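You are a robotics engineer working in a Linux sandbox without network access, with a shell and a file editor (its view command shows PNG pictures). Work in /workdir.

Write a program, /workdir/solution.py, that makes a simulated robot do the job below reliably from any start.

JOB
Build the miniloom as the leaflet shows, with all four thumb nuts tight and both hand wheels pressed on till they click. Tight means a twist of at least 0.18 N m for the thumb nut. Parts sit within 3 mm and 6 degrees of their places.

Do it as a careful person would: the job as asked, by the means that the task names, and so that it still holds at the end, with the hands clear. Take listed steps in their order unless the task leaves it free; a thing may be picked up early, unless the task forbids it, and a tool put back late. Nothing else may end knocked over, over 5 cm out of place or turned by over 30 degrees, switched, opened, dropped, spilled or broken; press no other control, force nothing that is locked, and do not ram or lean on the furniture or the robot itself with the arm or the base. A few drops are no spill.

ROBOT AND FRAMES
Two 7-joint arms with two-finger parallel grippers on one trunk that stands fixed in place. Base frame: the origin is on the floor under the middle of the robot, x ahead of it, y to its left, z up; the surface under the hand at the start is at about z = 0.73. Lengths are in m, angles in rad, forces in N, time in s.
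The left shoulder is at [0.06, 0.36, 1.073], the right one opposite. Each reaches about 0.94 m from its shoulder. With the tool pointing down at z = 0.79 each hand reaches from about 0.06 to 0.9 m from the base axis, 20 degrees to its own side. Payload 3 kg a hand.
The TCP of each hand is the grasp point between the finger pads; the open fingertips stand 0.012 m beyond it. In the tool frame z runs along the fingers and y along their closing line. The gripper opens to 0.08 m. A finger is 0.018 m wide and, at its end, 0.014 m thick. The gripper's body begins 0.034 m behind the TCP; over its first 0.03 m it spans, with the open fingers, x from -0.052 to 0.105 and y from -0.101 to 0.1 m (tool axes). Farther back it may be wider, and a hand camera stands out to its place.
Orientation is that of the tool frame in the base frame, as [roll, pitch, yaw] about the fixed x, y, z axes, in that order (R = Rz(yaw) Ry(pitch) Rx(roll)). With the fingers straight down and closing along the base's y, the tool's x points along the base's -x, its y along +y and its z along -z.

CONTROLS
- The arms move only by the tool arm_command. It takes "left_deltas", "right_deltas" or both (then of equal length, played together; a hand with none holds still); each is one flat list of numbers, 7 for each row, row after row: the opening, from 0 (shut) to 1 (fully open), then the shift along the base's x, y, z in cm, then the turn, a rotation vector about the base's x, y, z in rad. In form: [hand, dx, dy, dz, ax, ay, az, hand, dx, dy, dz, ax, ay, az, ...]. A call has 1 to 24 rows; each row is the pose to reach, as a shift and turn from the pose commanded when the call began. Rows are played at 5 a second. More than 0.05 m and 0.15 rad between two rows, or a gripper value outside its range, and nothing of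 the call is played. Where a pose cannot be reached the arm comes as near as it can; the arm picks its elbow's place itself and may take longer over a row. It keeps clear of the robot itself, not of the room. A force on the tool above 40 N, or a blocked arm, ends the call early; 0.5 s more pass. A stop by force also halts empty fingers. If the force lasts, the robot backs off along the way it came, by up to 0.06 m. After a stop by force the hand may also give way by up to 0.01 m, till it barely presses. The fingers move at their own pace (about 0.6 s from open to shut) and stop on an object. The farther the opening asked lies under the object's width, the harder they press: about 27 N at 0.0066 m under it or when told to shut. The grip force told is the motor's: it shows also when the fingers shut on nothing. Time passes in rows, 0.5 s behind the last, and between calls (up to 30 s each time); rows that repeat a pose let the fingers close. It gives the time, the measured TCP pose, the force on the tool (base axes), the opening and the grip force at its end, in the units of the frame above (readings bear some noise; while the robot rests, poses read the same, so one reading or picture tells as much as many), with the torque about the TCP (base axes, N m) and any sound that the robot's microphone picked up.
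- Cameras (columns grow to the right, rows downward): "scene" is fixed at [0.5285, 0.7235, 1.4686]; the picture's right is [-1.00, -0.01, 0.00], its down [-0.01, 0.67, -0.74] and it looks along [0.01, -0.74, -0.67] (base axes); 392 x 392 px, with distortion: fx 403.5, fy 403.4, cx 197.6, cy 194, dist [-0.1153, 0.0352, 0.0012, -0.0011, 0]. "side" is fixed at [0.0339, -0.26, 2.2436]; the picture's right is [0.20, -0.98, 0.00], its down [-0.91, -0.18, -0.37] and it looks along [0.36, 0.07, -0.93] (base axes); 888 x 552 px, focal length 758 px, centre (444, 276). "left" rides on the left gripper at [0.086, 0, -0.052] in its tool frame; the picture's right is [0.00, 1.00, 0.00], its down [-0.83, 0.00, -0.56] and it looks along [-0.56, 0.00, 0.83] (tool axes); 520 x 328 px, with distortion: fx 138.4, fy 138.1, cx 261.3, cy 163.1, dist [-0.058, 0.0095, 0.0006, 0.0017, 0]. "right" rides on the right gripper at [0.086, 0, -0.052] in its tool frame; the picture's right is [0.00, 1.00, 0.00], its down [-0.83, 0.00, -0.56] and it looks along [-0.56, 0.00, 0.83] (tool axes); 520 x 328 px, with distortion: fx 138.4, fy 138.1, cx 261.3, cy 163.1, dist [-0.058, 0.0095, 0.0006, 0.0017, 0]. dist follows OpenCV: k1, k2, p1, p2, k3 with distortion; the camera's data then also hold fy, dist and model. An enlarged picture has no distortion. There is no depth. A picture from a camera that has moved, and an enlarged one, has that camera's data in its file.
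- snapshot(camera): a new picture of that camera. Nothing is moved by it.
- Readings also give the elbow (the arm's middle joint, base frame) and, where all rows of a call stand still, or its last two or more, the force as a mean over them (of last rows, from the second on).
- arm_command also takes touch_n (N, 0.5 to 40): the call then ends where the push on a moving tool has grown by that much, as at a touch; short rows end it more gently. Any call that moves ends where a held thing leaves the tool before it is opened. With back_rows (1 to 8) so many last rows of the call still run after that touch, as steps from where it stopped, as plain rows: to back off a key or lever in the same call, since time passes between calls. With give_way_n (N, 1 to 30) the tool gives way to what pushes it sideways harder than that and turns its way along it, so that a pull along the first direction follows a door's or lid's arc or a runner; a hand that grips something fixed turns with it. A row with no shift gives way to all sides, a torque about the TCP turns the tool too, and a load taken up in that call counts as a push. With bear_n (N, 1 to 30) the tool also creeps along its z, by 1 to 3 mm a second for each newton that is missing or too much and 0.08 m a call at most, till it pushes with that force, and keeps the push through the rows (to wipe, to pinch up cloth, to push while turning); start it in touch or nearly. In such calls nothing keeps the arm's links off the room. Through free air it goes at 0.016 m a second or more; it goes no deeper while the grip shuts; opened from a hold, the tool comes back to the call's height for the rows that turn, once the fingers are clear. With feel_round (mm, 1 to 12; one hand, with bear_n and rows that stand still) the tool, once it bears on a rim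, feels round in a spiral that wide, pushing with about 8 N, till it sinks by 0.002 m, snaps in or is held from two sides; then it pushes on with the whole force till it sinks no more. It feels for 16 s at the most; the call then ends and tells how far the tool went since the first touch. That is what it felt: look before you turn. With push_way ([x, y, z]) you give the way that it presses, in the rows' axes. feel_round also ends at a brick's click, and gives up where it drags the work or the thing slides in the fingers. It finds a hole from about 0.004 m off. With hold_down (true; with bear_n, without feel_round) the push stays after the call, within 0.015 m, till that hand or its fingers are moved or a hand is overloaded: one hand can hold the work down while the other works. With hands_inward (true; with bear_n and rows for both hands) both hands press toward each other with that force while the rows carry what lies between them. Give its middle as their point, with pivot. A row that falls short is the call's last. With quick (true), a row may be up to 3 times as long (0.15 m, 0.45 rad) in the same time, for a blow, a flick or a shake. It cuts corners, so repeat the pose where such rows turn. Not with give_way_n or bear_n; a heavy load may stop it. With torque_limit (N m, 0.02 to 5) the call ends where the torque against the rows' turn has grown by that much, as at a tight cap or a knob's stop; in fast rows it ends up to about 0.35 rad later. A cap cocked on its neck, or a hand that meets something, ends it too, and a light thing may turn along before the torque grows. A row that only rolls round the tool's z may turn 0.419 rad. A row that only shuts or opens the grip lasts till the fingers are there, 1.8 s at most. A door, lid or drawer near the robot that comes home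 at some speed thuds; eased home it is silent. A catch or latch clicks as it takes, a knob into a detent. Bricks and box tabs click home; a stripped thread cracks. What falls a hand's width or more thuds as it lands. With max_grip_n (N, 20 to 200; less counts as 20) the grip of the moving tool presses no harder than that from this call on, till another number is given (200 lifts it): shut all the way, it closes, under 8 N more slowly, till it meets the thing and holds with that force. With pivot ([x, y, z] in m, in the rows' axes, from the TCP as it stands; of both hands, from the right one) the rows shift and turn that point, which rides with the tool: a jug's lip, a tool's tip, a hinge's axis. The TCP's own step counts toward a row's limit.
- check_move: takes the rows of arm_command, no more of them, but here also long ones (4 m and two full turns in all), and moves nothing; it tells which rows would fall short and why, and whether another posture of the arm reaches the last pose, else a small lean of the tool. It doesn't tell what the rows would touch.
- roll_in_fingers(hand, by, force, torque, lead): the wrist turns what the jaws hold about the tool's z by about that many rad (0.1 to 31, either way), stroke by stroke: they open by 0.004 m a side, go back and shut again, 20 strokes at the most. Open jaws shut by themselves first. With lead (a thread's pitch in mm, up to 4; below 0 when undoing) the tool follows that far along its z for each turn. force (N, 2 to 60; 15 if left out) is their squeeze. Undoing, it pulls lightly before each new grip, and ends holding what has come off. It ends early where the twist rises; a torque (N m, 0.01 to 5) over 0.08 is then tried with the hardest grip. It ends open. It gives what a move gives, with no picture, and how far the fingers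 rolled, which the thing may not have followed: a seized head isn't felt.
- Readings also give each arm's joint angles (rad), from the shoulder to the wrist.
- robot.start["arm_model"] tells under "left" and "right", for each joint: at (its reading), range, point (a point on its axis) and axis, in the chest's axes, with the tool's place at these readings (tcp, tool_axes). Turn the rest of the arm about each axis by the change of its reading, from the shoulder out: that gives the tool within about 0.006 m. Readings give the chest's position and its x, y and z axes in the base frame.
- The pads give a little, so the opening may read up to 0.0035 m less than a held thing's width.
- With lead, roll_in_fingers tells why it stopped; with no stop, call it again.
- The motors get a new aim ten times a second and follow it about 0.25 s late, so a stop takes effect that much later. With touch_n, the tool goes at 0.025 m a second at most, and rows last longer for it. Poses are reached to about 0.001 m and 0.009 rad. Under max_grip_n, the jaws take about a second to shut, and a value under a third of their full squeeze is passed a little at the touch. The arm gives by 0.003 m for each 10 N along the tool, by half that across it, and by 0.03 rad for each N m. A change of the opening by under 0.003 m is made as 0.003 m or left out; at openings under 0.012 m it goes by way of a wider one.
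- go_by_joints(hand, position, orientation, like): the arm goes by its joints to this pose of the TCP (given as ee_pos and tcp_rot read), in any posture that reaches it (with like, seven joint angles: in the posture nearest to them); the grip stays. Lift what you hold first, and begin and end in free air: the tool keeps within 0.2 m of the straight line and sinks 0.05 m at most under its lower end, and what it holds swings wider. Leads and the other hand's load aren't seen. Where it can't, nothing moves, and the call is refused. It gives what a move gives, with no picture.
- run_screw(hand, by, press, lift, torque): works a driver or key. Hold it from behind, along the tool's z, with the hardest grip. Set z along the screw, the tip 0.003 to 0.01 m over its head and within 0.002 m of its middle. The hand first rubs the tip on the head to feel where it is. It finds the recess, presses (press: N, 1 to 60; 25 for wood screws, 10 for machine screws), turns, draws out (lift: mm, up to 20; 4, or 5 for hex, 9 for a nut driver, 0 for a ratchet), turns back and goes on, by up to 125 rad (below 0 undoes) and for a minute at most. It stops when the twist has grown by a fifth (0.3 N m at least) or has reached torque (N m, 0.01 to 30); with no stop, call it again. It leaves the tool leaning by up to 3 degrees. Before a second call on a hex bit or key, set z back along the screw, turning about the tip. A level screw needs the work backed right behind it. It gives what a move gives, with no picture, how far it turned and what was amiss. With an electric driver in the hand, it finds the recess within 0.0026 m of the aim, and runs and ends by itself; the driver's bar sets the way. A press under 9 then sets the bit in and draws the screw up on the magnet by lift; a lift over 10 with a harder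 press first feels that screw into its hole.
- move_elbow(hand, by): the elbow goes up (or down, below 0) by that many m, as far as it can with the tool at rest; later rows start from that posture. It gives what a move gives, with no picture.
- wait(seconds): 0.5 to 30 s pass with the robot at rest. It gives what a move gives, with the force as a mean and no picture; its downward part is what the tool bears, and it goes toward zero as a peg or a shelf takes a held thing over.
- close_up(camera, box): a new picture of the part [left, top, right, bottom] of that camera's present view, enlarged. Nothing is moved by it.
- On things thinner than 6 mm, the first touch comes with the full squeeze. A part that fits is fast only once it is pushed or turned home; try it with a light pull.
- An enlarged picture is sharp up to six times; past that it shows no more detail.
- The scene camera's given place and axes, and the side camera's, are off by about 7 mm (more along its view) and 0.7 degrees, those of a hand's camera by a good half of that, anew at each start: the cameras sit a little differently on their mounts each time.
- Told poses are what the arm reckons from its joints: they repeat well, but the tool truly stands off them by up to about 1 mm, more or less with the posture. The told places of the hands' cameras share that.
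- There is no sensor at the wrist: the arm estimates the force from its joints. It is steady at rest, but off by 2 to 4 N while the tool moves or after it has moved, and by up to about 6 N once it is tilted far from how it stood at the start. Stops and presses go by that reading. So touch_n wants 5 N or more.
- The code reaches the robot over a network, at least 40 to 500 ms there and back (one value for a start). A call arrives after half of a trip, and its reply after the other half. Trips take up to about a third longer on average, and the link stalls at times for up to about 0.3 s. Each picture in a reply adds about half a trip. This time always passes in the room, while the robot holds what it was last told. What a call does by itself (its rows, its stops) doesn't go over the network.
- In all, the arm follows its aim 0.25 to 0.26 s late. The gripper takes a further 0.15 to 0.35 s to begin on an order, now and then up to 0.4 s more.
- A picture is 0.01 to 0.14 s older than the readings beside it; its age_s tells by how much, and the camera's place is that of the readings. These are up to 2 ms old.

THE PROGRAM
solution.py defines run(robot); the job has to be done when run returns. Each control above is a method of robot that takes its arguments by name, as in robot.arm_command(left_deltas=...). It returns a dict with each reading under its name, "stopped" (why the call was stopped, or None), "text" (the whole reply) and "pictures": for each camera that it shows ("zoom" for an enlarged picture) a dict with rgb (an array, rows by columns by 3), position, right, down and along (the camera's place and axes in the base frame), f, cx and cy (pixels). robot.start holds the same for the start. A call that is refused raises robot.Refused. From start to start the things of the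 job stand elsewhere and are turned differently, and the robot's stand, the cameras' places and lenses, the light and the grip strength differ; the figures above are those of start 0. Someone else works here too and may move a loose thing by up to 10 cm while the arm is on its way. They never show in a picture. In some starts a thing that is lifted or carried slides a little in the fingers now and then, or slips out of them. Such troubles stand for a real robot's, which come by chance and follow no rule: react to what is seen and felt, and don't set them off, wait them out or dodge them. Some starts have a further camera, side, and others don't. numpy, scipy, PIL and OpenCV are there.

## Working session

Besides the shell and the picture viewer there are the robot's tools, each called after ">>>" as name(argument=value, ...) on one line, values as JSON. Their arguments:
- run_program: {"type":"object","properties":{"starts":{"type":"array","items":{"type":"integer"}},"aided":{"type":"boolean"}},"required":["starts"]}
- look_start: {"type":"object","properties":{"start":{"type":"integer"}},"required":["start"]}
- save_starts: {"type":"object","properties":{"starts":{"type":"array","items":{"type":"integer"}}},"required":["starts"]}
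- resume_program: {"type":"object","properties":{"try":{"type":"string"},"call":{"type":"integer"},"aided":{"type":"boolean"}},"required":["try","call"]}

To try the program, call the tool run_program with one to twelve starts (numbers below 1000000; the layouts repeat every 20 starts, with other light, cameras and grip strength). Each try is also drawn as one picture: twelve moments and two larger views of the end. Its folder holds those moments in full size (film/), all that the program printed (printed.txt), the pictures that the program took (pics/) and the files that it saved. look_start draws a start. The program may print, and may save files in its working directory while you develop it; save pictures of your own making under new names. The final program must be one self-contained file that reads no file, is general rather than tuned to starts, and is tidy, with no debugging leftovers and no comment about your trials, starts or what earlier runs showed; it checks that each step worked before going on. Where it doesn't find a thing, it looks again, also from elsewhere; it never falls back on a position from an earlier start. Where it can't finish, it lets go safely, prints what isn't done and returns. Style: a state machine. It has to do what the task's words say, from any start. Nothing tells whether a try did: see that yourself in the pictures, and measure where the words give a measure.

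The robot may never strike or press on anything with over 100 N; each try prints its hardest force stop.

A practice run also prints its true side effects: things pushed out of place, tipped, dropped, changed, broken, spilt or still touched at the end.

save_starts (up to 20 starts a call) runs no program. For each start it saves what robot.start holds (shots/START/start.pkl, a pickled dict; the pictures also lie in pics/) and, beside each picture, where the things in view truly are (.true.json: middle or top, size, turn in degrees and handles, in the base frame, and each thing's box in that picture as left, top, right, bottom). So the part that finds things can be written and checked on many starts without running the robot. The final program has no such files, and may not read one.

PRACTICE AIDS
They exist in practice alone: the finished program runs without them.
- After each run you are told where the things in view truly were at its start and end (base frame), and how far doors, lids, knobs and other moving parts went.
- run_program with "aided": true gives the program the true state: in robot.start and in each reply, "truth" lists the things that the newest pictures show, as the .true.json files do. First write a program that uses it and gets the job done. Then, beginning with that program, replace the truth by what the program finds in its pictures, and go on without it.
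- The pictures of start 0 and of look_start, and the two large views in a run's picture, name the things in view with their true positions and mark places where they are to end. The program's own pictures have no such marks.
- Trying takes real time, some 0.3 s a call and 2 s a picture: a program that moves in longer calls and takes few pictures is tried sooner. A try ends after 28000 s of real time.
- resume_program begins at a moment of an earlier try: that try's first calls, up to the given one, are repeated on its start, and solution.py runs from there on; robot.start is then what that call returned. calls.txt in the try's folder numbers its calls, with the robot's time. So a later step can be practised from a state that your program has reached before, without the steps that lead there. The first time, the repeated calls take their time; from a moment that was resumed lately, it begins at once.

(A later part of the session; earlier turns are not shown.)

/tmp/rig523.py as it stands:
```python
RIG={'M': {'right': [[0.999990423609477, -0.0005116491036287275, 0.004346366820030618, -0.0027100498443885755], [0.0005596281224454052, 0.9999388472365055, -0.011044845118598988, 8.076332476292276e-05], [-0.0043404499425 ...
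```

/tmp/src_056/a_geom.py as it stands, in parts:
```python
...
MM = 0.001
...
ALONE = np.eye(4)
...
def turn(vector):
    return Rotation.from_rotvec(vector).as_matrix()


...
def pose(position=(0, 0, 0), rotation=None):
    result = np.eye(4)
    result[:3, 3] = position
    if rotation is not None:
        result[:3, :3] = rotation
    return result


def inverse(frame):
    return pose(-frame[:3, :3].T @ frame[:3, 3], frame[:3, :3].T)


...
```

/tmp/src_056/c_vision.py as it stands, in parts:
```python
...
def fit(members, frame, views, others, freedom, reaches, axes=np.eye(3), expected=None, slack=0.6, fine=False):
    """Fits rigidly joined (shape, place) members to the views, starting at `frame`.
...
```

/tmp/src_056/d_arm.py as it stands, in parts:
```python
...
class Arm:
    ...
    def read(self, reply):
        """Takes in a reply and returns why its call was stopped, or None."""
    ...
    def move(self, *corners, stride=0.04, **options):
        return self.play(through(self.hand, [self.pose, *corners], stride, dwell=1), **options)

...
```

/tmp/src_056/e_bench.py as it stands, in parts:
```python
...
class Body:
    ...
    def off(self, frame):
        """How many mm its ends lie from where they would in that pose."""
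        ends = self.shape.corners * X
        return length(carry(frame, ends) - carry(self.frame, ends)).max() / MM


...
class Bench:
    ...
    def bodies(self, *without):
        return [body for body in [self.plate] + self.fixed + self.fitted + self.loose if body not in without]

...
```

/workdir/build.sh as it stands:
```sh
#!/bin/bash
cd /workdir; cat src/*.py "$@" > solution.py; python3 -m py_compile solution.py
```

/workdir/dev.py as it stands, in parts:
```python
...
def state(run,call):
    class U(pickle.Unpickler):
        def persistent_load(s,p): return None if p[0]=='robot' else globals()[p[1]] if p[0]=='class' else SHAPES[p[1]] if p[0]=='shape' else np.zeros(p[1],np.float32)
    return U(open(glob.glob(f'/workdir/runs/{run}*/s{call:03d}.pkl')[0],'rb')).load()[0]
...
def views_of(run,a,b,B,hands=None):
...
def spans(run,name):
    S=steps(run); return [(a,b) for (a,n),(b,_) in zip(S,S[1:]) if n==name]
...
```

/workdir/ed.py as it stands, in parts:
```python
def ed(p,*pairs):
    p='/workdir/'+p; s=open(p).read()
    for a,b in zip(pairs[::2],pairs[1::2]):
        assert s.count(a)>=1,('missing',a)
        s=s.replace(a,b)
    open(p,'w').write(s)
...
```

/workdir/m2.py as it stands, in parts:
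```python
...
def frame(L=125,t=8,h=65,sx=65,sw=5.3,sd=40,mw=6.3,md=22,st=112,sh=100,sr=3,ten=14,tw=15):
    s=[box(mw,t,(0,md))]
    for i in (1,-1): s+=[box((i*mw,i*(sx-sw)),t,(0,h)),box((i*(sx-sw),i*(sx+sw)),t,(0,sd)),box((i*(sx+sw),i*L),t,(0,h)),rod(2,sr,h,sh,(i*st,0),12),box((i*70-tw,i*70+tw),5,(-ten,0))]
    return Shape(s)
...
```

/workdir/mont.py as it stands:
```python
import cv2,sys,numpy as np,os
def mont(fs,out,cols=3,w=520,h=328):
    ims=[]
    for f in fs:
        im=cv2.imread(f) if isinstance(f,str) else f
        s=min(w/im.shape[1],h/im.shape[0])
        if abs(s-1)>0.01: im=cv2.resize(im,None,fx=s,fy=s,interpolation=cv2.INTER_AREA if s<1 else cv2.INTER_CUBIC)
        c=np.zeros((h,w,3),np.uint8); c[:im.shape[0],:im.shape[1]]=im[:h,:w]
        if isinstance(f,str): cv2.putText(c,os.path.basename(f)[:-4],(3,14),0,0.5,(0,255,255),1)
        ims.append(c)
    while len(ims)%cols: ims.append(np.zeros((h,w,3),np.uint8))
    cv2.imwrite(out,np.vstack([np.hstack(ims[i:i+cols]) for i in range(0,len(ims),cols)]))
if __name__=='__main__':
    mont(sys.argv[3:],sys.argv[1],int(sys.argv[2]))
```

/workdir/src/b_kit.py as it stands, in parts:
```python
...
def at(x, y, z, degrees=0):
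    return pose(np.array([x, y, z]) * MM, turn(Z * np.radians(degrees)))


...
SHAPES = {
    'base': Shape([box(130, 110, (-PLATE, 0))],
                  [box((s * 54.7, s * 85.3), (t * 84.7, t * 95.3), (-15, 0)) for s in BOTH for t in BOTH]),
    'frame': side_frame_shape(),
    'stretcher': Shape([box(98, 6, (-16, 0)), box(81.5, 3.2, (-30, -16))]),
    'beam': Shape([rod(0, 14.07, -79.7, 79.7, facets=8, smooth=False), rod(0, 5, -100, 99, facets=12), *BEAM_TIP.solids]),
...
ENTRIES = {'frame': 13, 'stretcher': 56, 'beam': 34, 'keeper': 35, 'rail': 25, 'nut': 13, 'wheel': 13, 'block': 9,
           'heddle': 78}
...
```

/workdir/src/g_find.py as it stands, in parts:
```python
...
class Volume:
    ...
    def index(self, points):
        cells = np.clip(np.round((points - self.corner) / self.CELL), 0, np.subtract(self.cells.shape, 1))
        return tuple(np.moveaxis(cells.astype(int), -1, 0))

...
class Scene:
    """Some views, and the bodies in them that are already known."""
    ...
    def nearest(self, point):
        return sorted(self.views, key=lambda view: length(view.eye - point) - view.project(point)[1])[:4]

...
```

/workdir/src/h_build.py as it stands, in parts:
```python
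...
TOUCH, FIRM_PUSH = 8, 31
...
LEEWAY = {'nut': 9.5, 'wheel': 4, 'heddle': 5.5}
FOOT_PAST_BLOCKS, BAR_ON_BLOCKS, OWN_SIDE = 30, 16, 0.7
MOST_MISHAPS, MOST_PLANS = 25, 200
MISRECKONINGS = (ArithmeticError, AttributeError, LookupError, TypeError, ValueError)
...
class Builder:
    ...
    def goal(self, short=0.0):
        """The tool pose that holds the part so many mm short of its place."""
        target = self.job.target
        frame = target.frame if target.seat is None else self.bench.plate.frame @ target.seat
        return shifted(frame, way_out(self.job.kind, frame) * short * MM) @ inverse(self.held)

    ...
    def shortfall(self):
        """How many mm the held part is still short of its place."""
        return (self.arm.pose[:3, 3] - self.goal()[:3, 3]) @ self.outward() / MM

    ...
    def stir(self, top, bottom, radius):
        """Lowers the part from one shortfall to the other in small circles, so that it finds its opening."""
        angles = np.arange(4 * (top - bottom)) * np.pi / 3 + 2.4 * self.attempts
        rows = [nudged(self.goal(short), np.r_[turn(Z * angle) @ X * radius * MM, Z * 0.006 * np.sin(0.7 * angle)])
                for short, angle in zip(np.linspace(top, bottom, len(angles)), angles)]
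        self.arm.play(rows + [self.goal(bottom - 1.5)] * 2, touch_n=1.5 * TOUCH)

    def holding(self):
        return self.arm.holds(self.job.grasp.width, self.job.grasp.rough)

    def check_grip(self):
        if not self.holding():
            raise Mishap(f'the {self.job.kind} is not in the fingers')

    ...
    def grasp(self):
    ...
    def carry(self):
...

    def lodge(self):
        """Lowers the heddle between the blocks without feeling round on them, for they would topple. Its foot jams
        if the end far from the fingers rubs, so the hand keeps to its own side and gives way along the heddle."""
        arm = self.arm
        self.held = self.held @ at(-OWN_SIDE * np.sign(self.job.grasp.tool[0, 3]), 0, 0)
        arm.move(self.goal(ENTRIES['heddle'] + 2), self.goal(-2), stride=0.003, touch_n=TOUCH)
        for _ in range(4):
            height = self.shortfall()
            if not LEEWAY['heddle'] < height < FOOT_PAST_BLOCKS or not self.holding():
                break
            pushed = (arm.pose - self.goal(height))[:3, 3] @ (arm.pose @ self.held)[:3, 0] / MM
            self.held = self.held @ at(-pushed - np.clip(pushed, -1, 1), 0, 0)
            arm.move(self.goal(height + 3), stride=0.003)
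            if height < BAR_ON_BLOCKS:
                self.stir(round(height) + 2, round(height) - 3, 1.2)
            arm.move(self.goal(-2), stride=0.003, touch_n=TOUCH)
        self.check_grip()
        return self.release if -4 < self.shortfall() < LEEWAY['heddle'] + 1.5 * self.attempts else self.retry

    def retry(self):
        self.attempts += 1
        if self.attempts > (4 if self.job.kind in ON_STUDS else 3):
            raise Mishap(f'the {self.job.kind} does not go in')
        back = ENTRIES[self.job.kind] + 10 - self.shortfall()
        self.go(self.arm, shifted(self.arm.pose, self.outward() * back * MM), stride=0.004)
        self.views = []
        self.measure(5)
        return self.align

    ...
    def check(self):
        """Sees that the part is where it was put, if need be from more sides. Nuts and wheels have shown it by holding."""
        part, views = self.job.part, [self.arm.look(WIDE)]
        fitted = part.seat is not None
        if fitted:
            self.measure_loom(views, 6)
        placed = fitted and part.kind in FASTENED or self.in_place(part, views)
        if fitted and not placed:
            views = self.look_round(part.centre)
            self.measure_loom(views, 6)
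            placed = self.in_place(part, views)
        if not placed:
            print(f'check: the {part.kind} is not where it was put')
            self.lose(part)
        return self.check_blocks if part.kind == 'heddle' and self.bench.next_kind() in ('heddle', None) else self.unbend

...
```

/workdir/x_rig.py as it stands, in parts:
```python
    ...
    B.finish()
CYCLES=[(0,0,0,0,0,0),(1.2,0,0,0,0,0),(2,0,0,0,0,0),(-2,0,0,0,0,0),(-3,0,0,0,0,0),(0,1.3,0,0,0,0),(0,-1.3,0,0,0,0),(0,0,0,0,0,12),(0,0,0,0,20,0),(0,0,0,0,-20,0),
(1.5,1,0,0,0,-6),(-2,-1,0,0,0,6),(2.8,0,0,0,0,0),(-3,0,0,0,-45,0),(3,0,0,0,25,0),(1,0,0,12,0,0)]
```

```bash
cd /workdir && cat > /tmp/tip.py <<'E'
from dev import *
run='058_start523'
for a,b in spans(run,'check_blocks')[1:3]:
    B=state(run,b); views=views_of(run,a,b,B)[:4]
    print(a,b,len(views))
    for blk in [p for p in B.bench.fitted if p.kind=='block']:
        F=blk.frame.copy(); out=[]
        for deg,up in ((0,0),(5,0),(8,0),(12,1),(20,3),(-8,0),(-20,3),(0,4),(0,8)):
            blk.frame=F@inverse(at(0,0,up)@pose(rotation=turn(X*np.radians(deg))))
            # make it planar like the expectation: only the relative pose matters
            S=Scene(views,B.bench.table,B.bench.bodies(blk))
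            fr=blk.frame; reach=np.ptp(carry(fr,SHAPES['block'].corners),axis=0)/2
            swing=np.degrees(1.5*3*MM/np.sqrt(reach@reach-reach**2))
            f=fit([(SHAPES['block'],ALONE)],fr,S.nearest(fr[:3,3]),S.known,np.r_[3,3,3,swing]*(1,1,.1,1e-3,1e-3,1),np.geomspace(2.4,1.5,5),np.eye(3),slack=1.2)
            out.append(f'{deg}/{up}: q{f.quality:.2f} w{f.weakest:.2f} off{blk.off(f.frame):.1f}')
        blk.frame=F; print('  ',' | '.join(out))
E
PYTHONPATH=/workdir python3 /tmp/tip.py
```

```text
Traceback (most recent call last):
  File "/tmp/tip.py", line 1, in <module>
    from dev import *
  File "/workdir/dev.py", line 2, in <module>
    for _f in sorted(glob.glob('/workdir/src/*.py')): exec(compile(open(_f).read(),_f,'exec'))
                                                      ~~~~^^^^^^^^^^^^^^^^^^^^^^^^^^^^^^^^^^^^
  File "/workdir/src/a_geom.py", line 13, in <module>
    import cv2
ModuleNotFoundError: No module named 'cv2'
```

```bash
cd /workdir && echo $PYTHONPATH; python3 /tmp/tip.py
```

```text
167 179 4
   0/0: q0.92 w0.90 off0.3 | 5/0: q0.68 w0.62 off0.7 | 8/0: q0.64 w0.59 off1.3 | 12/1: q0.43 w0.35 off1.3 | 20/3: q0.31 w0.27 off2.6 | -8/0: q0.55 w0.45 off1.5 | -20/3: q0.46 w0.43 off0.9 | 0/4: q0.72 w0.18 off0.8 | 0/8: q0.70 w0.25 off1.0
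   0/0: q0.90 w0.85 off0.2 | 5/0: q0.61 w0.46 off0.7 | 8/0: q0.57 w0.44 off0.9 | 12/1: q0.46 w0.35 off0.5 | 20/3: q0.60 w0.44 off1.0 | -8/0: q0.58 w0.48 off1.2 | -20/3: q0.30 w0.25 off2.2 | 0/4: q0.70 w0.20 off0.1 | 0/8: q0.69 w0.28 off0.1
242 254 4
   0/0: q0.75 w0.69 off0.6 | 5/0: q0.57 w0.51 off1.2 | 8/0: q0.52 w0.47 off0.9 | 12/1: q0.42 w0.36 off1.4 | 20/3: q0.32 w0.28 off1.0 | -8/0: q0.50 w0.39 off1.8 | -20/3: q0.40 w0.38 off0.7 | 0/4: q0.58 w0.23 off0.7 | 0/8: q0.55 w0.31 off1.3
   0/0: q0.74 w0.69 off1.1 | 5/0: q0.64 w0.50 off2.9 | 8/0: q0.53 w0.41 off0.6 | 12/1: q0.49 w0.40 off0.8 | 20/3: q0.53 w0.43 off1.0 | -8/0: q0.45 w0.40 off0.3 | -20/3: q0.29 w0.29 off1.4 | 0/4: q0.63 w0.23 off1.2 | 0/8: q0.57 w0.17 off1.4
```

```bash
cd /workdir && python3 - <<'E'
s=open('x_rig.py').read()
i=s.index('CYCLES=[')
s=s[:i]+"CYCLES=[(0,0,0,0,0,0),(1.2,0,0,0,0,0),(2.2,0,0,0,0,0),(-2,0,0,0,0,0),(-3,0,0,0,0,0),(1,1.3,0,0,0,0),(0,0,0,0,-20,0),(3,0,0,0,25,0),(-2,-1,0,0,0,6),(1.5,1,0,0,0,-6),(3.2,0,0,0,0,0),(1,-1.3,0,0,0,0)]\n"
open('x_rig.py','w').write(s)
E
./build.sh x_dev.py /tmp/rig523.py x_rig.py
```

```text
(no output)
```

>>> resume_program(try="056_start523", call=864, aided=true)

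```text
start 523: the program ran to its end; ended at 2612 s after 520 calls; force stops 0; side effects: none; picture: runs/059_start523/film.png
truly, at the start (base frame, m): side frame middle [0.43, 0.245, 0.79], turned -90.0 degrees; keeper strip middle [0.423, 0.294, 0.735], turned -88.0 degrees; cross rail middle [0.42, 0.349, 0.736], turned 2.0 degrees; loom beam middle [0.523, 0.418, 0.743], turned -87.0 degrees; heddle block middle [0.229, 0.077, 0.76], turned -54.0 degrees; side frame middle [0.43, -0.115, 0.79], turned -90.0 degrees; keeper strip middle [0.389, -0.167, 0.735], turned -91.0 degrees; cross rail middle [0.383, -0.217, 0.736], turned -7.0 degrees; loom beam middle [0.524, -0.287, 0.743], turned -90.0 degrees; heddle block middle [0.245, -0.237, 0.76], turned -139.0 degrees; stretcher middle [0.43, 0.468, 0.747], turned 0.0 degrees; small heddle middle [0.43, -0.338, 0.773], turned 0.0 degrees; thumb nut middle [0.226, 0.2, 0.736], turned 171.0 degrees; thumb nut middle [0.26, 0.314, 0.736], turned 122.0 degrees; hand wheel middle [0.25, 0.44, 0.761], turned 90.0 degrees; thumb nut middle [0.326, -0.284, 0.736], turned 105.0 degrees
truly, at the end (base frame, m): side frame middle [0.404, 0.158, 0.794], turned -93.0 degrees; keeper strip middle [0.404, 0.158, 0.821], turned 87.0 degrees; cross rail middle [0.292, 0.073, 0.832], turned -92.0 degrees; loom beam middle [0.334, 0.066, 0.795], turned -3.0 degrees; heddle block middle [0.396, -0.021, 0.847], turned -93.0 degrees; side frame middle [0.395, -0.021, 0.794], turned -93.0 degrees; keeper strip middle [0.395, -0.021, 0.821], turned 87.0 degrees; cross rail middle [0.507, 0.064, 0.832], turned 87.0 degrees; loom beam middle [0.464, 0.06, 0.795], turned -3.0 degrees; heddle block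 middle [0.404, 0.158, 0.847], turned 87.0 degrees; stretcher middle [0.4, 0.069, 0.775], turned -93.0 degrees; small heddle middle [0.4, 0.069, 0.841], turned 87.0 degrees; thumb nut middle [0.503, -0.027, 0.844], turned 83.0 degrees; thumb nut middle [0.288, -0.016, 0.844], turned -17.0 degrees; hand wheel middle [0.346, 0.048, 0.76], turned 167.0 degrees; thumb nut middle [0.512, 0.153, 0.844], turned -163.0 degrees
check: a block is no longer in its place
check: a block is no longer in its place
The miniloom is built.
```

```bash
cd /workdir && grep -E "CYCLE|TRUTH|   at|release|retry|held" runs/059_start523/log.txt | cut -c1-150 | tail -n +12
```

```text
   held [0.92, 0.78] 72 [-0.6, 0.3, 0.2, -0.2, 0.6, 0.3]
      at [-0.2, 0.0, 0.6]
129 t1968 r241 release short 0.6 err [-0.2, 0.0, 0.0, 2.6, -6.3, -3.5] F [-0.1, 0.5, -0.3] w 15.8
   held [0.96, 0.76] 96 [1.3, -0.6, -0.1, -0.1, 4.4, -2.3]
   held [0.97, 0.78] 100 [-0.3, -0.0, -0.2, -0.1, 3.8, 2.0]
      at [0.5, 0.6, 1.0]
150 t2012 r278 release short 1.0 err [0.5, 0.6, 0.0, -2.8, 5.1, 3.0] F [0.2, -1.6, 2.5] w 7.6
   TRUTH  block [0.8, -89.6] z847 tilt0 |  block [-0.1, 89.6] z847 tilt0 | heddle [0.4, 0.5] z841 tilt0
CYCLE (0, 0, 0, 0, 0, 0)
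   held [0.93, 0.74] 95 [0.4, -0.8, -0.1, -0.2, 5.9, -1.1]
   held [0.98, 0.8] 99 [0.1, 0.0, -0.2, -0.1, 4.3, 1.0]
186 t2076 r334 release short 0.5 err [0.2, 0.4, 0.0, -0.5, 3.1, -4.3] F [1.0, -2.4, 7.2] w 7.6
   TRUTH  block [0.0, -89.6] z847 tilt0 |  block [1.0, 89.7] z847 tilt0 | heddle [0.5, 0.5] z841 tilt0
CYCLE (1.2, 0, 0, 0, 0, 0)
   held [0.92, 0.72] 96 [0.0, -0.8, -0.2, -0.2, 3.6, -3.3]
   held [0.98, 0.79] 99 [0.1, 0.1, -0.2, -0.1, 3.0, 1.3]
      at [-0.1, -1.3, 19.7]
      at [-0.2, 0.6, 19.2]
      at [0.5, -0.2, 19.6]
      at [0.4, 0.1, 19.3]
      at [-0.2, -0.5, 19.0]
215 t2119 r406 retry short 19.0 err [-0.2, -0.5, 0.0, 2.3, 1.2, -1.8] F [0.2, -3.9, 1.7] w 7.6
   held [0.95, 0.77] 107 [0.9, 0.1, -0.2, -0.0, 0.7, 0.3]
   held [0.99, 0.79] 99 [0.1, -0.2, -0.1, -0.2, 0.0, 0.1]
      at [0.5, -1.6, 18.2]
      at [-0.6, 0.5, 1.0]
224 t2137 r447 release short 1.0 err [-0.6, 0.5, 0.0, -10.5, -8.1, 2.5] F [-0.1, -0.4, 3.4] w 7.6
   TRUTH  block [0.0, -90.1] z847 tilt0 |  block [0.0, 89.1] z847 tilt0 | heddle [-0.4, -2.0] z841 tilt0
CYCLE (2.2, 0, 0, 0, 0, 0)
   held [0.98, 0.74] 99 [0.4, -0.8, -2.3, -0.4, -101.0, -3.9]
   held [1.0, 0.77] 94 [0.7, 0.1, -0.1, -0.2, 3.0, 3.2]
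      at [1.1, -1.6, 20.4]
      at [-0.7, 0.5, 19.3]
      at [-0.3, -0.4, 19.8]
      at [0.5, 0.3, 19.6]
      at [0.3, 0.1, 20.0]
252 t2177 r535 retry short 20.0 err [0.3, 0.1, 0.0, -7.5, -1.8, 0.6] F [-0.2, -4.1, 1.4] w 7.6
   held [0.99, 0.78] 101 [0.4, 0.1, -0.1, -0.0, 0.4, -0.6]
   held [0.99, 0.77] 95 [-0.2, -0.1, -0.1, -0.0, 0.5, -0.7]
259 t2193 r564 release short 0.6 err [-0.3, -0.0, 0.0, -9.3, 2.6, -4.0] F [1.5, -1.8, 9.2] w 7.6
   TRUTH  block [0.0, -90.1] z847 tilt0 |  block [1.0, 90.2] z847 tilt0 | heddle [0.5, 0.0] z841 tilt0
CYCLE (-2, 0, 0, 0, 0, 0)
   held [0.61, 0.59] 143 [1.0, -0.8, -0.1, -0.1, 4.4, -4.2]
   held [0.99, 0.79] 99 [0.3, 0.3, -0.2, 0.0, 4.0, 2.0]
      at [0.4, -0.1, 0.7]
279 t2225 r627 release short 0.7 err [0.4, -0.1, 0.0, -0.1, -0.5, 5.2] F [-0.1, -2.2, 3.6] w 7.6
   TRUTH  block [1.0, -90.1] z847 tilt0 |  block [1.0, 90.2] z847 tilt0 | heddle [0.6, -2.0] z841 tilt0
CYCLE (-3, 0, 0, 0, 0, 0)
   held [0.96, 0.72] 100 [0.9, -0.5, -2.5, -0.4, -109.1, -3.3]
   held [0.99, 0.76] 95 [1.0, -0.3, -0.1, -0.2, 3.9, 2.0]
      at [0.2, 0.1, 0.3]
299 t2257 r690 release short 0.3 err [0.2, 0.1, 0.0, -4.5, 3.1, 1.5] F [1.1, -2.3, 4.1] w 7.6
   TRUTH  block [1.1, -90.1] z847 tilt0 |  block [-0.0, 89.1] z847 tilt0 | heddle [0.7, -3.0] z841 tilt0
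CYCLE (1, 1.3, 0, 0, 0, 0)
   held [0.99, 0.74] 100 [0.7, -0.3, -2.5, -0.4, -109.6, -3.7]
   held [1.0, 0.76] 86 [0.6, -0.4, -0.1, -0.2, 3.2, 1.4]
      at [0.0, -1.0, 19.2]
      at [0.6, -0.2, -0.0]
321 t2290 r762 release short -0.0 err [0.6, -0.2, 0.0, -6.6, 2.7, 0.6] F [0.7, -1.7, 3.7] w 7.6
   TRUTH  block [-0.0, -90.1] z847 tilt0 |  block [0.0, 90.1] z847 tilt0 | heddle [-0.4, -1.0] z841 tilt0
CYCLE (0, 0, 0, 0, -20, 0)
   held [0.99, 0.72] 91 [1.1, -0.1, -2.3, -0.3, -101.6, -2.6]
   held [1.0, 0.75] 85 [0.6, -0.3, -0.1, -0.1, 2.8, 0.7]
      at [0.6, -0.8, 18.5]
      at [0.2, -0.2, 17.1]
      at [0.0, -0.3, 15.7]
      at [-0.4, 0.9, 0.9]
348 t2334 r863 release short 0.9 err [-0.4, 0.9, 0.0, -8.0, -3.4, -1.5] F [0.9, -1.7, 3.0] w 7.6
   TRUTH  block [0.0, -90.1] z847 tilt0 |  block [-0.0, 90.1] z847 tilt0 | heddle [0.6, -2.0] z841 tilt0
CYCLE (3, 0, 0, 0, 25, 0)
   held [0.98, 0.75] 101 [1.2, -0.4, -2.0, -0.4, -91.6, -2.3]
   held [1.0, 0.76] 86 [0.2, -0.4, -0.1, -0.1, 2.5, 0.0]
      at [0.2, -0.8, 21.6]
      at [0.4, -0.7, 19.4]
      at [-0.0, 0.3, 18.4]
      at [-0.2, 0.0, 18.6]
      at [0.2, -0.3, 18.3]
375 t2373 r950 retry short 18.3 err [0.2, -0.3, 0.0, 0.6, -4.3, 1.3] F [0.4, -5.7, 1.7] w 7.6
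   held [1.0, 0.77] 97 [0.4, 0.1, -1.0, -0.1, -32.0, 1.0]
   held [1.0, 0.79] 93 [0.4, -0.2, -0.1, -0.3, 3.8, 1.2]
382 t2389 r987 release short 0.3 err [-0.2, 0.6, 0.0, 6.2, -3.0, 4.5] F [-0.1, -1.5, 5.7] w 7.6
   TRUTH  block [0.9, -90.1] z847 tilt0 |  block [0.1, 90.1] z847 tilt0 | heddle [0.5, 1.0] z841 tilt0
CYCLE (-2, -1, 0, 0, 0, 6)
   held [0.94, 0.75] 97 [0.7, -0.6, -0.1, -0.2, 4.6, -1.1]
   held [0.99, 0.8] 99 [0.0, -0.4, -0.2, -0.2, 3.5, -0.0]
      at [0.1, -0.4, 0.6]
402 t2421 r1048 release short 0.6 err [0.1, -0.4, 0.0, -4.4, 4.0, -0.4] F [0.8, -2.0, 3.8] w 7.6
   TRUTH  block [1.0, -90.1] z847 tilt0 |  block [1.0, 90.2] z847 tilt0 | heddle [0.6, -2.0] z841 tilt0
CYCLE (1.5, 1, 0, 0, 0, -6)
   held [0.99, 0.76] 98 [0.0, -0.6, -2.1, -0.5, -87.0, -4.5]
   held [1.0, 0.78] 95 [0.6, -0.0, -0.1, -0.2, 3.5, 2.6]
      at [0.6, -2.0, 18.0]
      at [-0.4, 1.0, 17.6]
      at [0.1, -0.9, 17.5]
      at [-0.0, 0.6, 16.8]
      at [-0.1, 0.0, 18.3]
431 t2462 r1148 retry short 18.3 err [-0.1, 0.0, 0.0, -6.2, 0.6, -2.5] F [0.0, -3.4, 0.8] w 7.6
   held [0.99, 0.77] 98 [1.0, 0.8, -0.8, -0.0, -23.5, 4.3]
   held [1.0, 0.77] 94 [0.1, 0.3, -0.2, -0.1, 3.3, 2.1]
      at [0.2, -0.6, 0.1]
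438 t2478 r1178 release short 0.1 err [0.2, -0.6, 0.0, -6.4, -2.5, 0.6] F [0.5, -2.6, 4.1] w 7.6
   TRUTH  block [1.0, -89.1] z847 tilt0 |  block [0.9, 90.2] z847 tilt0 | heddle [0.5, 0.0] z841 tilt0
CYCLE (3.2, 0, 0, 0, 0, 0)
   held [0.95, 0.75] 96 [0.8, -0.7, -0.1, -0.2, 4.1, -3.0]
   held [0.99, 0.79] 99 [0.2, -0.0, -0.2, -0.1, 2.6, 0.6]
      at [0.3, -1.7, 22.0]
      at [-0.2, 0.3, 20.8]
      at [0.5, -1.1, 19.7]
      at [-0.6, 0.9, 19.1]
      at [0.1, -0.2, 19.9]
465 t2517 r1266 retry short 19.9 err [0.1, -0.2, 0.0, -7.6, 0.9, -0.2] F [-1.3, -5.9, 3.0] w 7.6
   held [0.95, 0.77] 107 [0.4, 0.1, -0.2, -0.1, 0.2, 0.5]
   held [0.99, 0.79] 99 [-0.0, -0.2, -0.1, -0.2, -0.1, 0.1]
      at [0.7, -0.1, 19.2]
      at [-0.1, -0.7, 18.4]
      at [-0.3, -0.9, 16.0]
      at [0.7, 0.7, 14.6]
      at [0.7, -1.2, 14.6]
      at [0.9, -1.4, 14.2]
481 t2547 r1376 retry short 14.2 err [0.9, -1.4, 0.0, 4.8, 3.8, 6.8] F [0.8, -4.4, 2.9] w 7.6
   held [0.91, 0.66] 99 [0.6, 0.2, -1.8, 0.1, -69.5, -1.7]
   held [0.93, 0.69] 94 [-0.1, 0.1, -0.2, 0.2, 4.1, 0.9]
      at [0.2, -0.5, 0.8]
488 t2563 r1420 release short 0.8 err [0.2, -0.5, 0.0, -0.8, -0.5, -1.5] F [0.6, 0.4, 4.6] w 7.6
   TRUTH  block [1.0, -90.1] z847 tilt0 |  block [1.0, 90.2] z847 tilt0 | heddle [0.6, -2.0] z841 tilt0
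CYCLE (1, -1.3, 0, 0, 0, 0)
   held [0.97, 0.72] 99 [0.8, -0.4, -2.5, -0.4, -110.2, -3.3]
   held [0.99, 0.76] 93 [0.5, -0.1, -0.1, -0.1, 3.1, 0.9]
      at [0.8, -1.5, 18.7]
      at [0.2, 2.5, 13.5]
      at [0.3, -1.0, 0.8]
513 t2604 r1507 release short 0.8 err [0.3, -1.0, 0.0, 10.6, -6.2, -0.2] F [-0.4, -1.4, 3.3] w 7.6
   TRUTH  block [1.1, -89.6] z847 tilt0 |  block [-0.1, 89.6] z847 tilt0 | heddle [0.5, 0.5] z841 tilt0
```

```bash
cd /workdir && python3 - <<'E'
p='src/h_build.py'
s=open(p).read()
a=s.index("    def lodge(self):"); b=s.index("    def retry(self):")
s=s[:a]+'''    def lodge(self):
        """Lowers the heddle between the blocks without feeling round on them, for they would topple. Its foot jams
        if the end far from the fingers rubs, so it goes down on the fingers' side and is centred at the bottom."""
        arm, centred = self.arm, self.held
        sidestep = at(-SIDESTEP * np.sign(self.job.grasp.tool[0, 3]), 0, 0)
        self.held = centred @ sidestep
        arm.move(self.goal(ENTRIES['heddle'] + 2), self.goal(-2), stride=0.003, touch_n=TOUCH)
        for _ in range(3):
            if not LEEWAY['heddle'] < self.shortfall() < FOOT_OVER_KEEPERS or not self.holding():
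                break
            if self.shortfall() > BAR_OVER_BLOCKS:
                self.held = self.held @ sidestep
                arm.move(self.goal(FOOT_OVER_KEEPERS), stride=0.003)
            else:
                arm.move(self.goal(BAR_OVER_BLOCKS + 1), stride=0.003)
                self.stir(BAR_OVER_BLOCKS, BAR_OVER_BLOCKS - 5, 1.2)
            arm.move(self.goal(-2), stride=0.003, touch_n=TOUCH)
        self.held = centred
        self.check_grip()
        height = self.shortfall()
        if not -4 < height < LEEWAY['heddle'] + 1.5 * self.attempts:
            return self.retry
        arm.move(self.goal(height + 1.5), self.goal(height), stride=MM, touch_n=TOUCH)
        return self.release

'''+s[b:]
s=s.replace("FOOT_PAST_BLOCKS, BAR_ON_BLOCKS, OWN_SIDE = 30, 16, 0.7\n","FOOT_OVER_KEEPERS, BAR_OVER_BLOCKS, SIDESTEP = 29, 16, 1.6\n")
open(p,'w').write(s)
s=open('x_rig.py').read()
i=s.index('CYCLES=[')
s=s[:i]+"CYCLES=[(1.2,0,0,0,0,0),(2.2,0,0,0,0,0),(-2,0,0,0,0,0),(3.2,0,0,0,0,0),(-3,0,0,0,0,0),(1,1.8,0,0,0,0),(1,0,0,0,-20,0),(4,0,0,0,25,0),(-2,-1.5,0,0,0,6),(2.5,1,0,0,0,-6),(0,-2,0,0,0,0),(-1.5,0,0,0,20,0)]\n"
open('x_rig.py','w').write(s)
E
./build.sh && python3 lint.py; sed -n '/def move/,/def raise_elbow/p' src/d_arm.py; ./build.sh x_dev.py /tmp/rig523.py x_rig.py
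```

```text
undefined set() unused set()
self? set() long [] 2362
    def move(self, *corners, stride=0.04, **options):
        return self.play(through(self.hand, [self.pose, *corners], stride, dwell=1), **options)

    def twist(self, angle, sink=0.0, swing=0.41, **options):
        """Lowers the upright tool by `sink`, then turns it clockwise as seen from above."""
        steps = np.linspace(0, -angle, int(abs(angle) / swing) + 2)
        return self.play([nudged(self.pose, np.r_[-sink * Z, step * Z]) for step in steps], **options)

    @property
    def elbow_out(self):
        return abs(np.sin(self.joints[1]) * np.sin(self.joints[2])) > 0.35

    def raise_elbow(self):
```

>>> resume_program(try="056_start523", call=864, aided=true)

```text
start 523: the program ran to its end; ended at 2523 s after 464 calls; force stops 0; side effects: none; picture: runs/060_start523/film.png
truly, at the start (base frame, m): side frame middle [0.43, 0.245, 0.79], turned -90.0 degrees; keeper strip middle [0.423, 0.294, 0.735], turned -88.0 degrees; cross rail middle [0.42, 0.349, 0.736], turned 2.0 degrees; loom beam middle [0.523, 0.418, 0.743], turned -87.0 degrees; heddle block middle [0.229, 0.077, 0.76], turned -54.0 degrees; side frame middle [0.43, -0.115, 0.79], turned -90.0 degrees; keeper strip middle [0.389, -0.167, 0.735], turned -91.0 degrees; cross rail middle [0.383, -0.217, 0.736], turned -7.0 degrees; loom beam middle [0.524, -0.287, 0.743], turned -90.0 degrees; heddle block middle [0.245, -0.237, 0.76], turned -139.0 degrees; stretcher middle [0.43, 0.468, 0.747], turned 0.0 degrees; small heddle middle [0.43, -0.338, 0.773], turned 0.0 degrees; thumb nut middle [0.226, 0.2, 0.736], turned 171.0 degrees; thumb nut middle [0.26, 0.314, 0.736], turned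 122.0 degrees; hand wheel middle [0.25, 0.44, 0.761], turned 90.0 degrees; thumb nut middle [0.326, -0.284, 0.736], turned 105.0 degrees
truly, at the end (base frame, m): side frame middle [0.404, 0.158, 0.794], turned -93.0 degrees; keeper strip middle [0.404, 0.158, 0.821], turned 87.0 degrees; cross rail middle [0.292, 0.073, 0.832], turned -92.0 degrees; loom beam middle [0.334, 0.066, 0.795], turned -3.0 degrees; heddle block middle [0.395, -0.022, 0.847], turned 87.0 degrees; side frame middle [0.395, -0.022, 0.794], turned -93.0 degrees; keeper strip middle [0.395, -0.022, 0.821], turned 87.0 degrees; cross rail middle [0.507, 0.063, 0.832], turned 87.0 degrees; loom beam middle [0.464, 0.06, 0.795], turned -3.0 degrees; heddle block middle [0.405, 0.157, 0.847], turned 87.0 degrees; stretcher middle [0.4, 0.069, 0.775], turned -93.0 degrees; small heddle middle [0.4, 0.067, 0.841], turned 87.0 degrees; thumb nut middle [0.503, -0.027, 0.844], turned 83.0 degrees; thumb nut middle [0.287, -0.017, 0.844], turned -17.0 degrees; hand wheel middle [0.346, 0.048, 0.76], turned 167.0 degrees; thumb nut middle [0.511, 0.153, 0.844], turned -163.0 degrees
check: a block is no longer in its place
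check: a block is no longer in its place
The miniloom is built.
```

```bash
cd /workdir && grep -E "CYCLE|TRUTH|   at|release|retry|held" runs/060_start523/log.txt | cut -c1-150 | tail -n +12
```

```text
   held [0.84, 0.73] 89 [-0.8, -0.8, -0.4, 0.0, -9.5, 0.2]
   held [0.98, 0.93] 72 [0.0, -0.5, 1.2, -0.6, -5.5, -0.6]
   held [0.93, 0.86] 81 [0.2, 0.5, 0.0, -0.2, 0.2, 1.3]
   held [0.98, 0.92] 72 [-0.2, -0.1, -0.0, -0.3, -1.0, -0.3]
133 t1965 r239 release short -0.2 err [0.9, -0.3, 0.0, 1.1, 2.9, -7.0] F [-1.8, -0.3, 4.6] w 15.8
   held [0.94, 0.74] 96 [1.0, -0.6, -0.1, -0.2, 3.1, -1.9]
   held [0.98, 0.78] 99 [0.3, -0.1, -0.2, -0.1, 2.3, 0.2]
      at [0.3, -0.0, 0.9]
159 t2017 r285 release short 1.6 err [-0.1, 0.4, 0.0, 1.1, -1.3, -4.3] F [0.6, -0.9, 2.3] w 7.6
   TRUTH  block [0.8, -89.5] z847 tilt0 |  block [-0.1, 89.6] z847 tilt0 | heddle [0.4, 0.5] z841 tilt0
CYCLE (1.2, 0, 0, 0, 0, 0)
   held [0.94, 0.74] 95 [0.5, -0.7, -0.2, -0.2, 6.1, -1.8]
   held [0.99, 0.8] 98 [0.3, -0.1, -0.3, -0.1, 4.7, -0.1]
      at [0.6, -0.4, 19.2]
      at [-0.2, 0.3, 0.3]
203 t2100 r371 release short 0.7 err [-0.1, -0.0, 0.0, -1.7, 4.9, -1.7] F [1.6, -2.4, 2.0] w 7.6
   TRUTH  block [0.0, -89.6] z847 tilt0 |  block [1.0, 89.7] z847 tilt0 | heddle [0.4, 2.5] z841 tilt0
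CYCLE (2.2, 0, 0, 0, 0, 0)
   held [0.93, 0.74] 95 [0.3, -0.8, -0.1, -0.2, 5.2, -1.8]
   held [0.99, 0.8] 98 [-0.0, 0.1, -0.2, -0.0, 3.7, 1.0]
      at [0.3, -1.3, 19.5]
      at [-0.5, 0.1, 19.2]
228 t2140 r441 release short 0.5 err [0.1, -0.3, 0.0, 4.9, 0.8, -3.1] F [-2.8, -4.0, 6.7] w 7.6
   TRUTH  block [1.0, -90.1] z847 tilt0 |  block [1.0, 89.2] z847 tilt0 | heddle [0.4, 2.0] z841 tilt0
CYCLE (-2, 0, 0, 0, 0, 0)
   held [0.93, 0.74] 96 [0.2, -0.7, -0.2, -0.1, 7.1, -1.6]
   held [0.98, 0.79] 99 [0.3, -0.2, -0.2, -0.1, 5.9, 0.4]
249 t2174 r496 release short 0.9 err [-0.1, -0.1, 0.0, 1.0, -1.8, -4.7] F [-0.2, -4.6, 5.1] w 7.6
   TRUTH  block [0.0, -90.1] z847 tilt0 |  block [0.0, 89.1] z847 tilt0 | heddle [0.6, -2.0] z841 tilt0
CYCLE (3.2, 0, 0, 0, 0, 0)
   held [0.97, 0.72] 98 [1.4, -0.6, -2.3, -0.5, -99.2, -4.3]
   held [0.99, 0.77] 95 [0.3, -0.1, -0.1, -0.2, 2.8, 2.5]
      at [-0.2, -1.6, 20.7]
      at [0.6, -0.0, 24.1]
      at [-0.1, 0.4, 0.9]
273 t2213 r573 release short 1.4 err [0.3, -1.0, 0.0, -3.6, 5.7, -3.8] F [0.2, -6.1, 3.5] w 7.6
   TRUTH  block [0.1, -90.1] z847 tilt0 |  block [0.9, 90.2] z847 tilt0 | heddle [0.3, 3.0] z841 tilt0
CYCLE (-3, 0, 0, 0, 0, 0)
   held [0.93, 0.74] 96 [-0.3, -0.7, -0.2, -0.1, 7.5, -0.8]
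   held [0.98, 0.79] 99 [0.1, -0.3, -0.2, -0.1, 5.7, -0.5]
      at [0.4, 0.8, 0.9]
294 t2246 r635 release short 1.3 err [0.3, -0.2, 0.0, -2.1, 3.9, 0.5] F [-0.8, -2.0, 1.8] w 7.6
   TRUTH  block [-0.0, -90.1] z847 tilt0 |  block [0.0, 90.1] z847 tilt0 | heddle [0.6, -2.0] z841 tilt0
CYCLE (1, 1.8, 0, 0, 0, 0)
   held [0.98, 0.73] 99 [1.3, -0.6, -2.4, -0.4, -107.4, -3.8]
   held [0.99, 0.76] 94 [0.6, -0.1, -0.1, -0.1, 2.9, 1.6]
      at [0.9, -0.2, 0.7]
315 t2280 r692 release short 1.3 err [0.1, -0.2, 0.0, -2.1, 5.5, 2.7] F [2.0, -2.1, 4.3] w 7.6
   TRUTH  block [-0.0, -89.1] z847 tilt0 |  block [-0.0, 90.1] z847 tilt0 | heddle [-0.5, 1.0] z841 tilt0
CYCLE (1, 0, 0, 0, -20, 0)
   held [0.91, 0.72] 96 [0.2, -0.4, -0.2, -0.2, 4.5, -1.5]
   held [0.99, 0.78] 90 [0.1, -0.2, -0.2, -0.2, 3.4, -0.3]
      at [0.3, -1.2, 19.3]
      at [0.1, 0.3, 18.6]
      at [-0.4, 0.3, 1.0]
340 t2321 r764 release short 1.3 err [0.3, 0.1, 0.0, -4.8, 3.9, -2.3] F [-1.7, -3.9, 1.2] w 7.6
   TRUTH  block [-0.0, -89.1] z847 tilt0 |  block [-0.0, 90.1] z847 tilt0 | heddle [0.4, 2.0] z841 tilt0
CYCLE (4, 0, 0, 0, 25, 0)
   held [0.93, 0.73] 97 [0.1, -0.4, -0.2, -0.0, 4.9, -1.8]
   held [0.98, 0.77] 93 [0.2, -0.1, -0.2, -0.1, 2.9, 0.2]
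      at [0.1, -0.3, 22.9]
363 t2358 r829 release short 0.1 err [0.1, -1.9, 0.0, 5.6, 1.4, -1.2] F [-3.4, -5.9, 7.5] w 7.6
   TRUTH  block [0.9, -89.1] z847 tilt0 |  block [1.0, 90.2] z847 tilt0 | heddle [1.3, 3.1] z841 tilt0
CYCLE (-2, -1.5, 0, 0, 0, 6)
   held [0.95, 0.76] 96 [0.7, -0.5, -0.2, -0.1, 5.7, -1.7]
   held [0.99, 0.8] 99 [-0.6, -0.2, -0.2, -0.1, 5.3, 0.7]
      at [0.4, 2.1, 14.4]
      at [-0.7, -1.4, 0.7]
387 t2399 r929 release short 0.7 err [-0.7, -1.4, 0.0, -4.4, 4.2, -0.2] F [0.0, -2.3, 3.1] w 7.6
   TRUTH  block [1.0, -90.1] z847 tilt0 |  block [0.0, 90.1] z847 tilt0 | heddle [0.6, -2.0] z841 tilt0
CYCLE (2.5, 1, 0, 0, 0, -6)
   held [0.98, 0.73] 98 [0.6, -0.4, -2.6, -0.4, -112.3, -3.8]
   held [0.99, 0.76] 92 [0.4, -0.2, -0.1, -0.1, 2.9, 0.9]
      at [0.2, -1.2, 19.3]
      at [-0.2, 0.4, 19.1]
412 t2439 r1008 release short 1.1 err [0.7, -0.8, 0.0, -1.6, 0.4, -2.2] F [1.4, -4.9, 6.6] w 7.6
   TRUTH  block [-0.0, -89.1] z847 tilt0 |  block [1.0, 90.2] z847 tilt0 | heddle [0.4, 2.0] z841 tilt0
CYCLE (0, -2, 0, 0, 0, 0)
   held [0.93, 0.73] 96 [-0.0, -0.6, -0.2, -0.2, 5.1, -1.4]
   held [0.98, 0.79] 99 [0.2, -0.2, -0.1, -0.1, 3.6, 0.6]
      at [0.2, 1.3, 14.4]
      at [-1.2, -0.4, 1.0]
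436 t2480 r1090 release short 1.5 err [0.4, -0.0, 0.0, -2.8, 4.4, -3.4] F [-0.8, -0.9, 4.2] w 7.6
   TRUTH  block [1.0, -90.1] z847 tilt0 |  block [-0.0, 90.1] z847 tilt0 | heddle [0.4, 1.0] z841 tilt0
CYCLE (-1.5, 0, 0, 0, 20, 0)
   held [0.62, 0.6] 146 [-0.1, -0.8, -0.1, -0.2, 4.6, -3.3]
   held [0.99, 0.8] 99 [0.0, 0.3, -0.3, -0.1, 3.9, 1.3]
457 t2513 r1148 release short 0.1 err [-0.0, -0.1, 0.0, 2.6, -0.8, -0.6] F [-0.8, -3.7, 9.2] w 7.6
   TRUTH  block [-0.0, -90.1] z847 tilt0 |  block [1.1, 89.2] z847 tilt0 | heddle [0.5, -1.0] z841 tilt0
```

```bash
cd /workdir && python3 - <<'E'
from ed import *
ed('src/h_build.py',
"""        if the end far from the fingers rubs, so it goes down on the fingers' side and is centred at the bottom.\"\"\"
""","""        if the end far from the fingers rubs, so it goes down a step to the fingers' side. That step is taken back
        at the bottom, unless the foot has jammed even so.\"\"\"
""",
"""        arm, centred = self.arm, self.held
""","""        arm, final_hold = self.arm, self.held
""",
"""        self.held = centred @ sidestep
""","""        self.held = stepped = final_hold @ sidestep
""",
"""                self.held = self.held @ sidestep
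""","""                self.held, final_hold = self.held @ sidestep, stepped
""",
"""        self.held = centred
""","""        self.held = final_hold
""")
E
./build.sh && python3 lint.py; sed -n '/def lodge/,/def retry/p' solution.py; sed -n '/def in_place/,/def finish/p' solution.py; grep -c DEV solution.py; rm -rf /tmp/src_061; cp -r src /tmp/src_061; cp solution.py /tmp/solution_061.py; awk 'length>125' solution.py | head
```

```text
undefined set() unused set()
self? set() long [] 2363
    def lodge(self):
        """Lowers the heddle between the blocks without feeling round on them, for they would topple. Its foot jams
        if the end far from the fingers rubs, so it goes down a step to the fingers' side. That step is taken back
        at the bottom, unless the foot has jammed even so."""
        arm, final_hold = self.arm, self.held
        sidestep = at(-SIDESTEP * np.sign(self.job.grasp.tool[0, 3]), 0, 0)
        self.held = stepped = final_hold @ sidestep
        arm.move(self.goal(ENTRIES['heddle'] + 2), self.goal(-2), stride=0.003, touch_n=TOUCH)
        for _ in range(3):
            if not LEEWAY['heddle'] < self.shortfall() < FOOT_OVER_KEEPERS or not self.holding():
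                break
            if self.shortfall() > BAR_OVER_BLOCKS:
                self.held, final_hold = self.held @ sidestep, stepped
                arm.move(self.goal(FOOT_OVER_KEEPERS), stride=0.003)
            else:
                arm.move(self.goal(BAR_OVER_BLOCKS + 1), stride=0.003)
                self.stir(BAR_OVER_BLOCKS, BAR_OVER_BLOCKS - 5, 1.2)
            arm.move(self.goal(-2), stride=0.003, touch_n=TOUCH)
        self.held = final_hold
        self.check_grip()
        height = self.shortfall()
        if not -4 < height < LEEWAY['heddle'] + 1.5 * self.attempts:
            return self.retry
        arm.move(self.goal(height + 1.5), self.goal(height), stride=MM, touch_n=TOUCH)
        return self.release

    def retry(self):
    def in_place(self, part, views):
        sighting = self.scene(views, part).locate(part.kind, part.frame, 3)
        return sighting.fit.quality > 0.62 and part.off(sighting.frame) < (4 if part.seat is None else 2.8)

    def check(self):
        """Sees that the part is where it was put, if need be from more sides. Nuts and wheels have shown it by holding."""
        part, views = self.job.part, [self.arm.look(WIDE)]
        fitted = part.seat is not None
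        if fitted:
            self.measure_loom(views, 6)
        placed = fitted and part.kind in FASTENED or self.in_place(part, views)
        if fitted and not placed:
            views = self.look_round(part.centre)
            self.measure_loom(views, 6)
            placed = self.in_place(part, views)
        if not placed:
            print(f'check: the {part.kind} is not where it was put')
            self.lose(part)
        return self.check_blocks if part.kind == 'heddle' and self.bench.next_kind() in ('heddle', None) else self.unbend

    def check_blocks(self):
        """Looks from all sides whether the heddle has tipped a block. If so, the heddle has to come out again."""
        bench, heddle = self.bench, self.job.part
        views = self.look_round(bench.plate.centre)
        self.measure_loom(views, 6)
        for block in [part for part in bench.fitted if part.kind == 'block' and not self.in_place(part, views)]:
            print('check: a block is no longer in its place')
            self.lose(block)
            if heddle in bench.fitted:
                bench.unseat(heddle)
        return self.unbend

    def finish(self):
0
```

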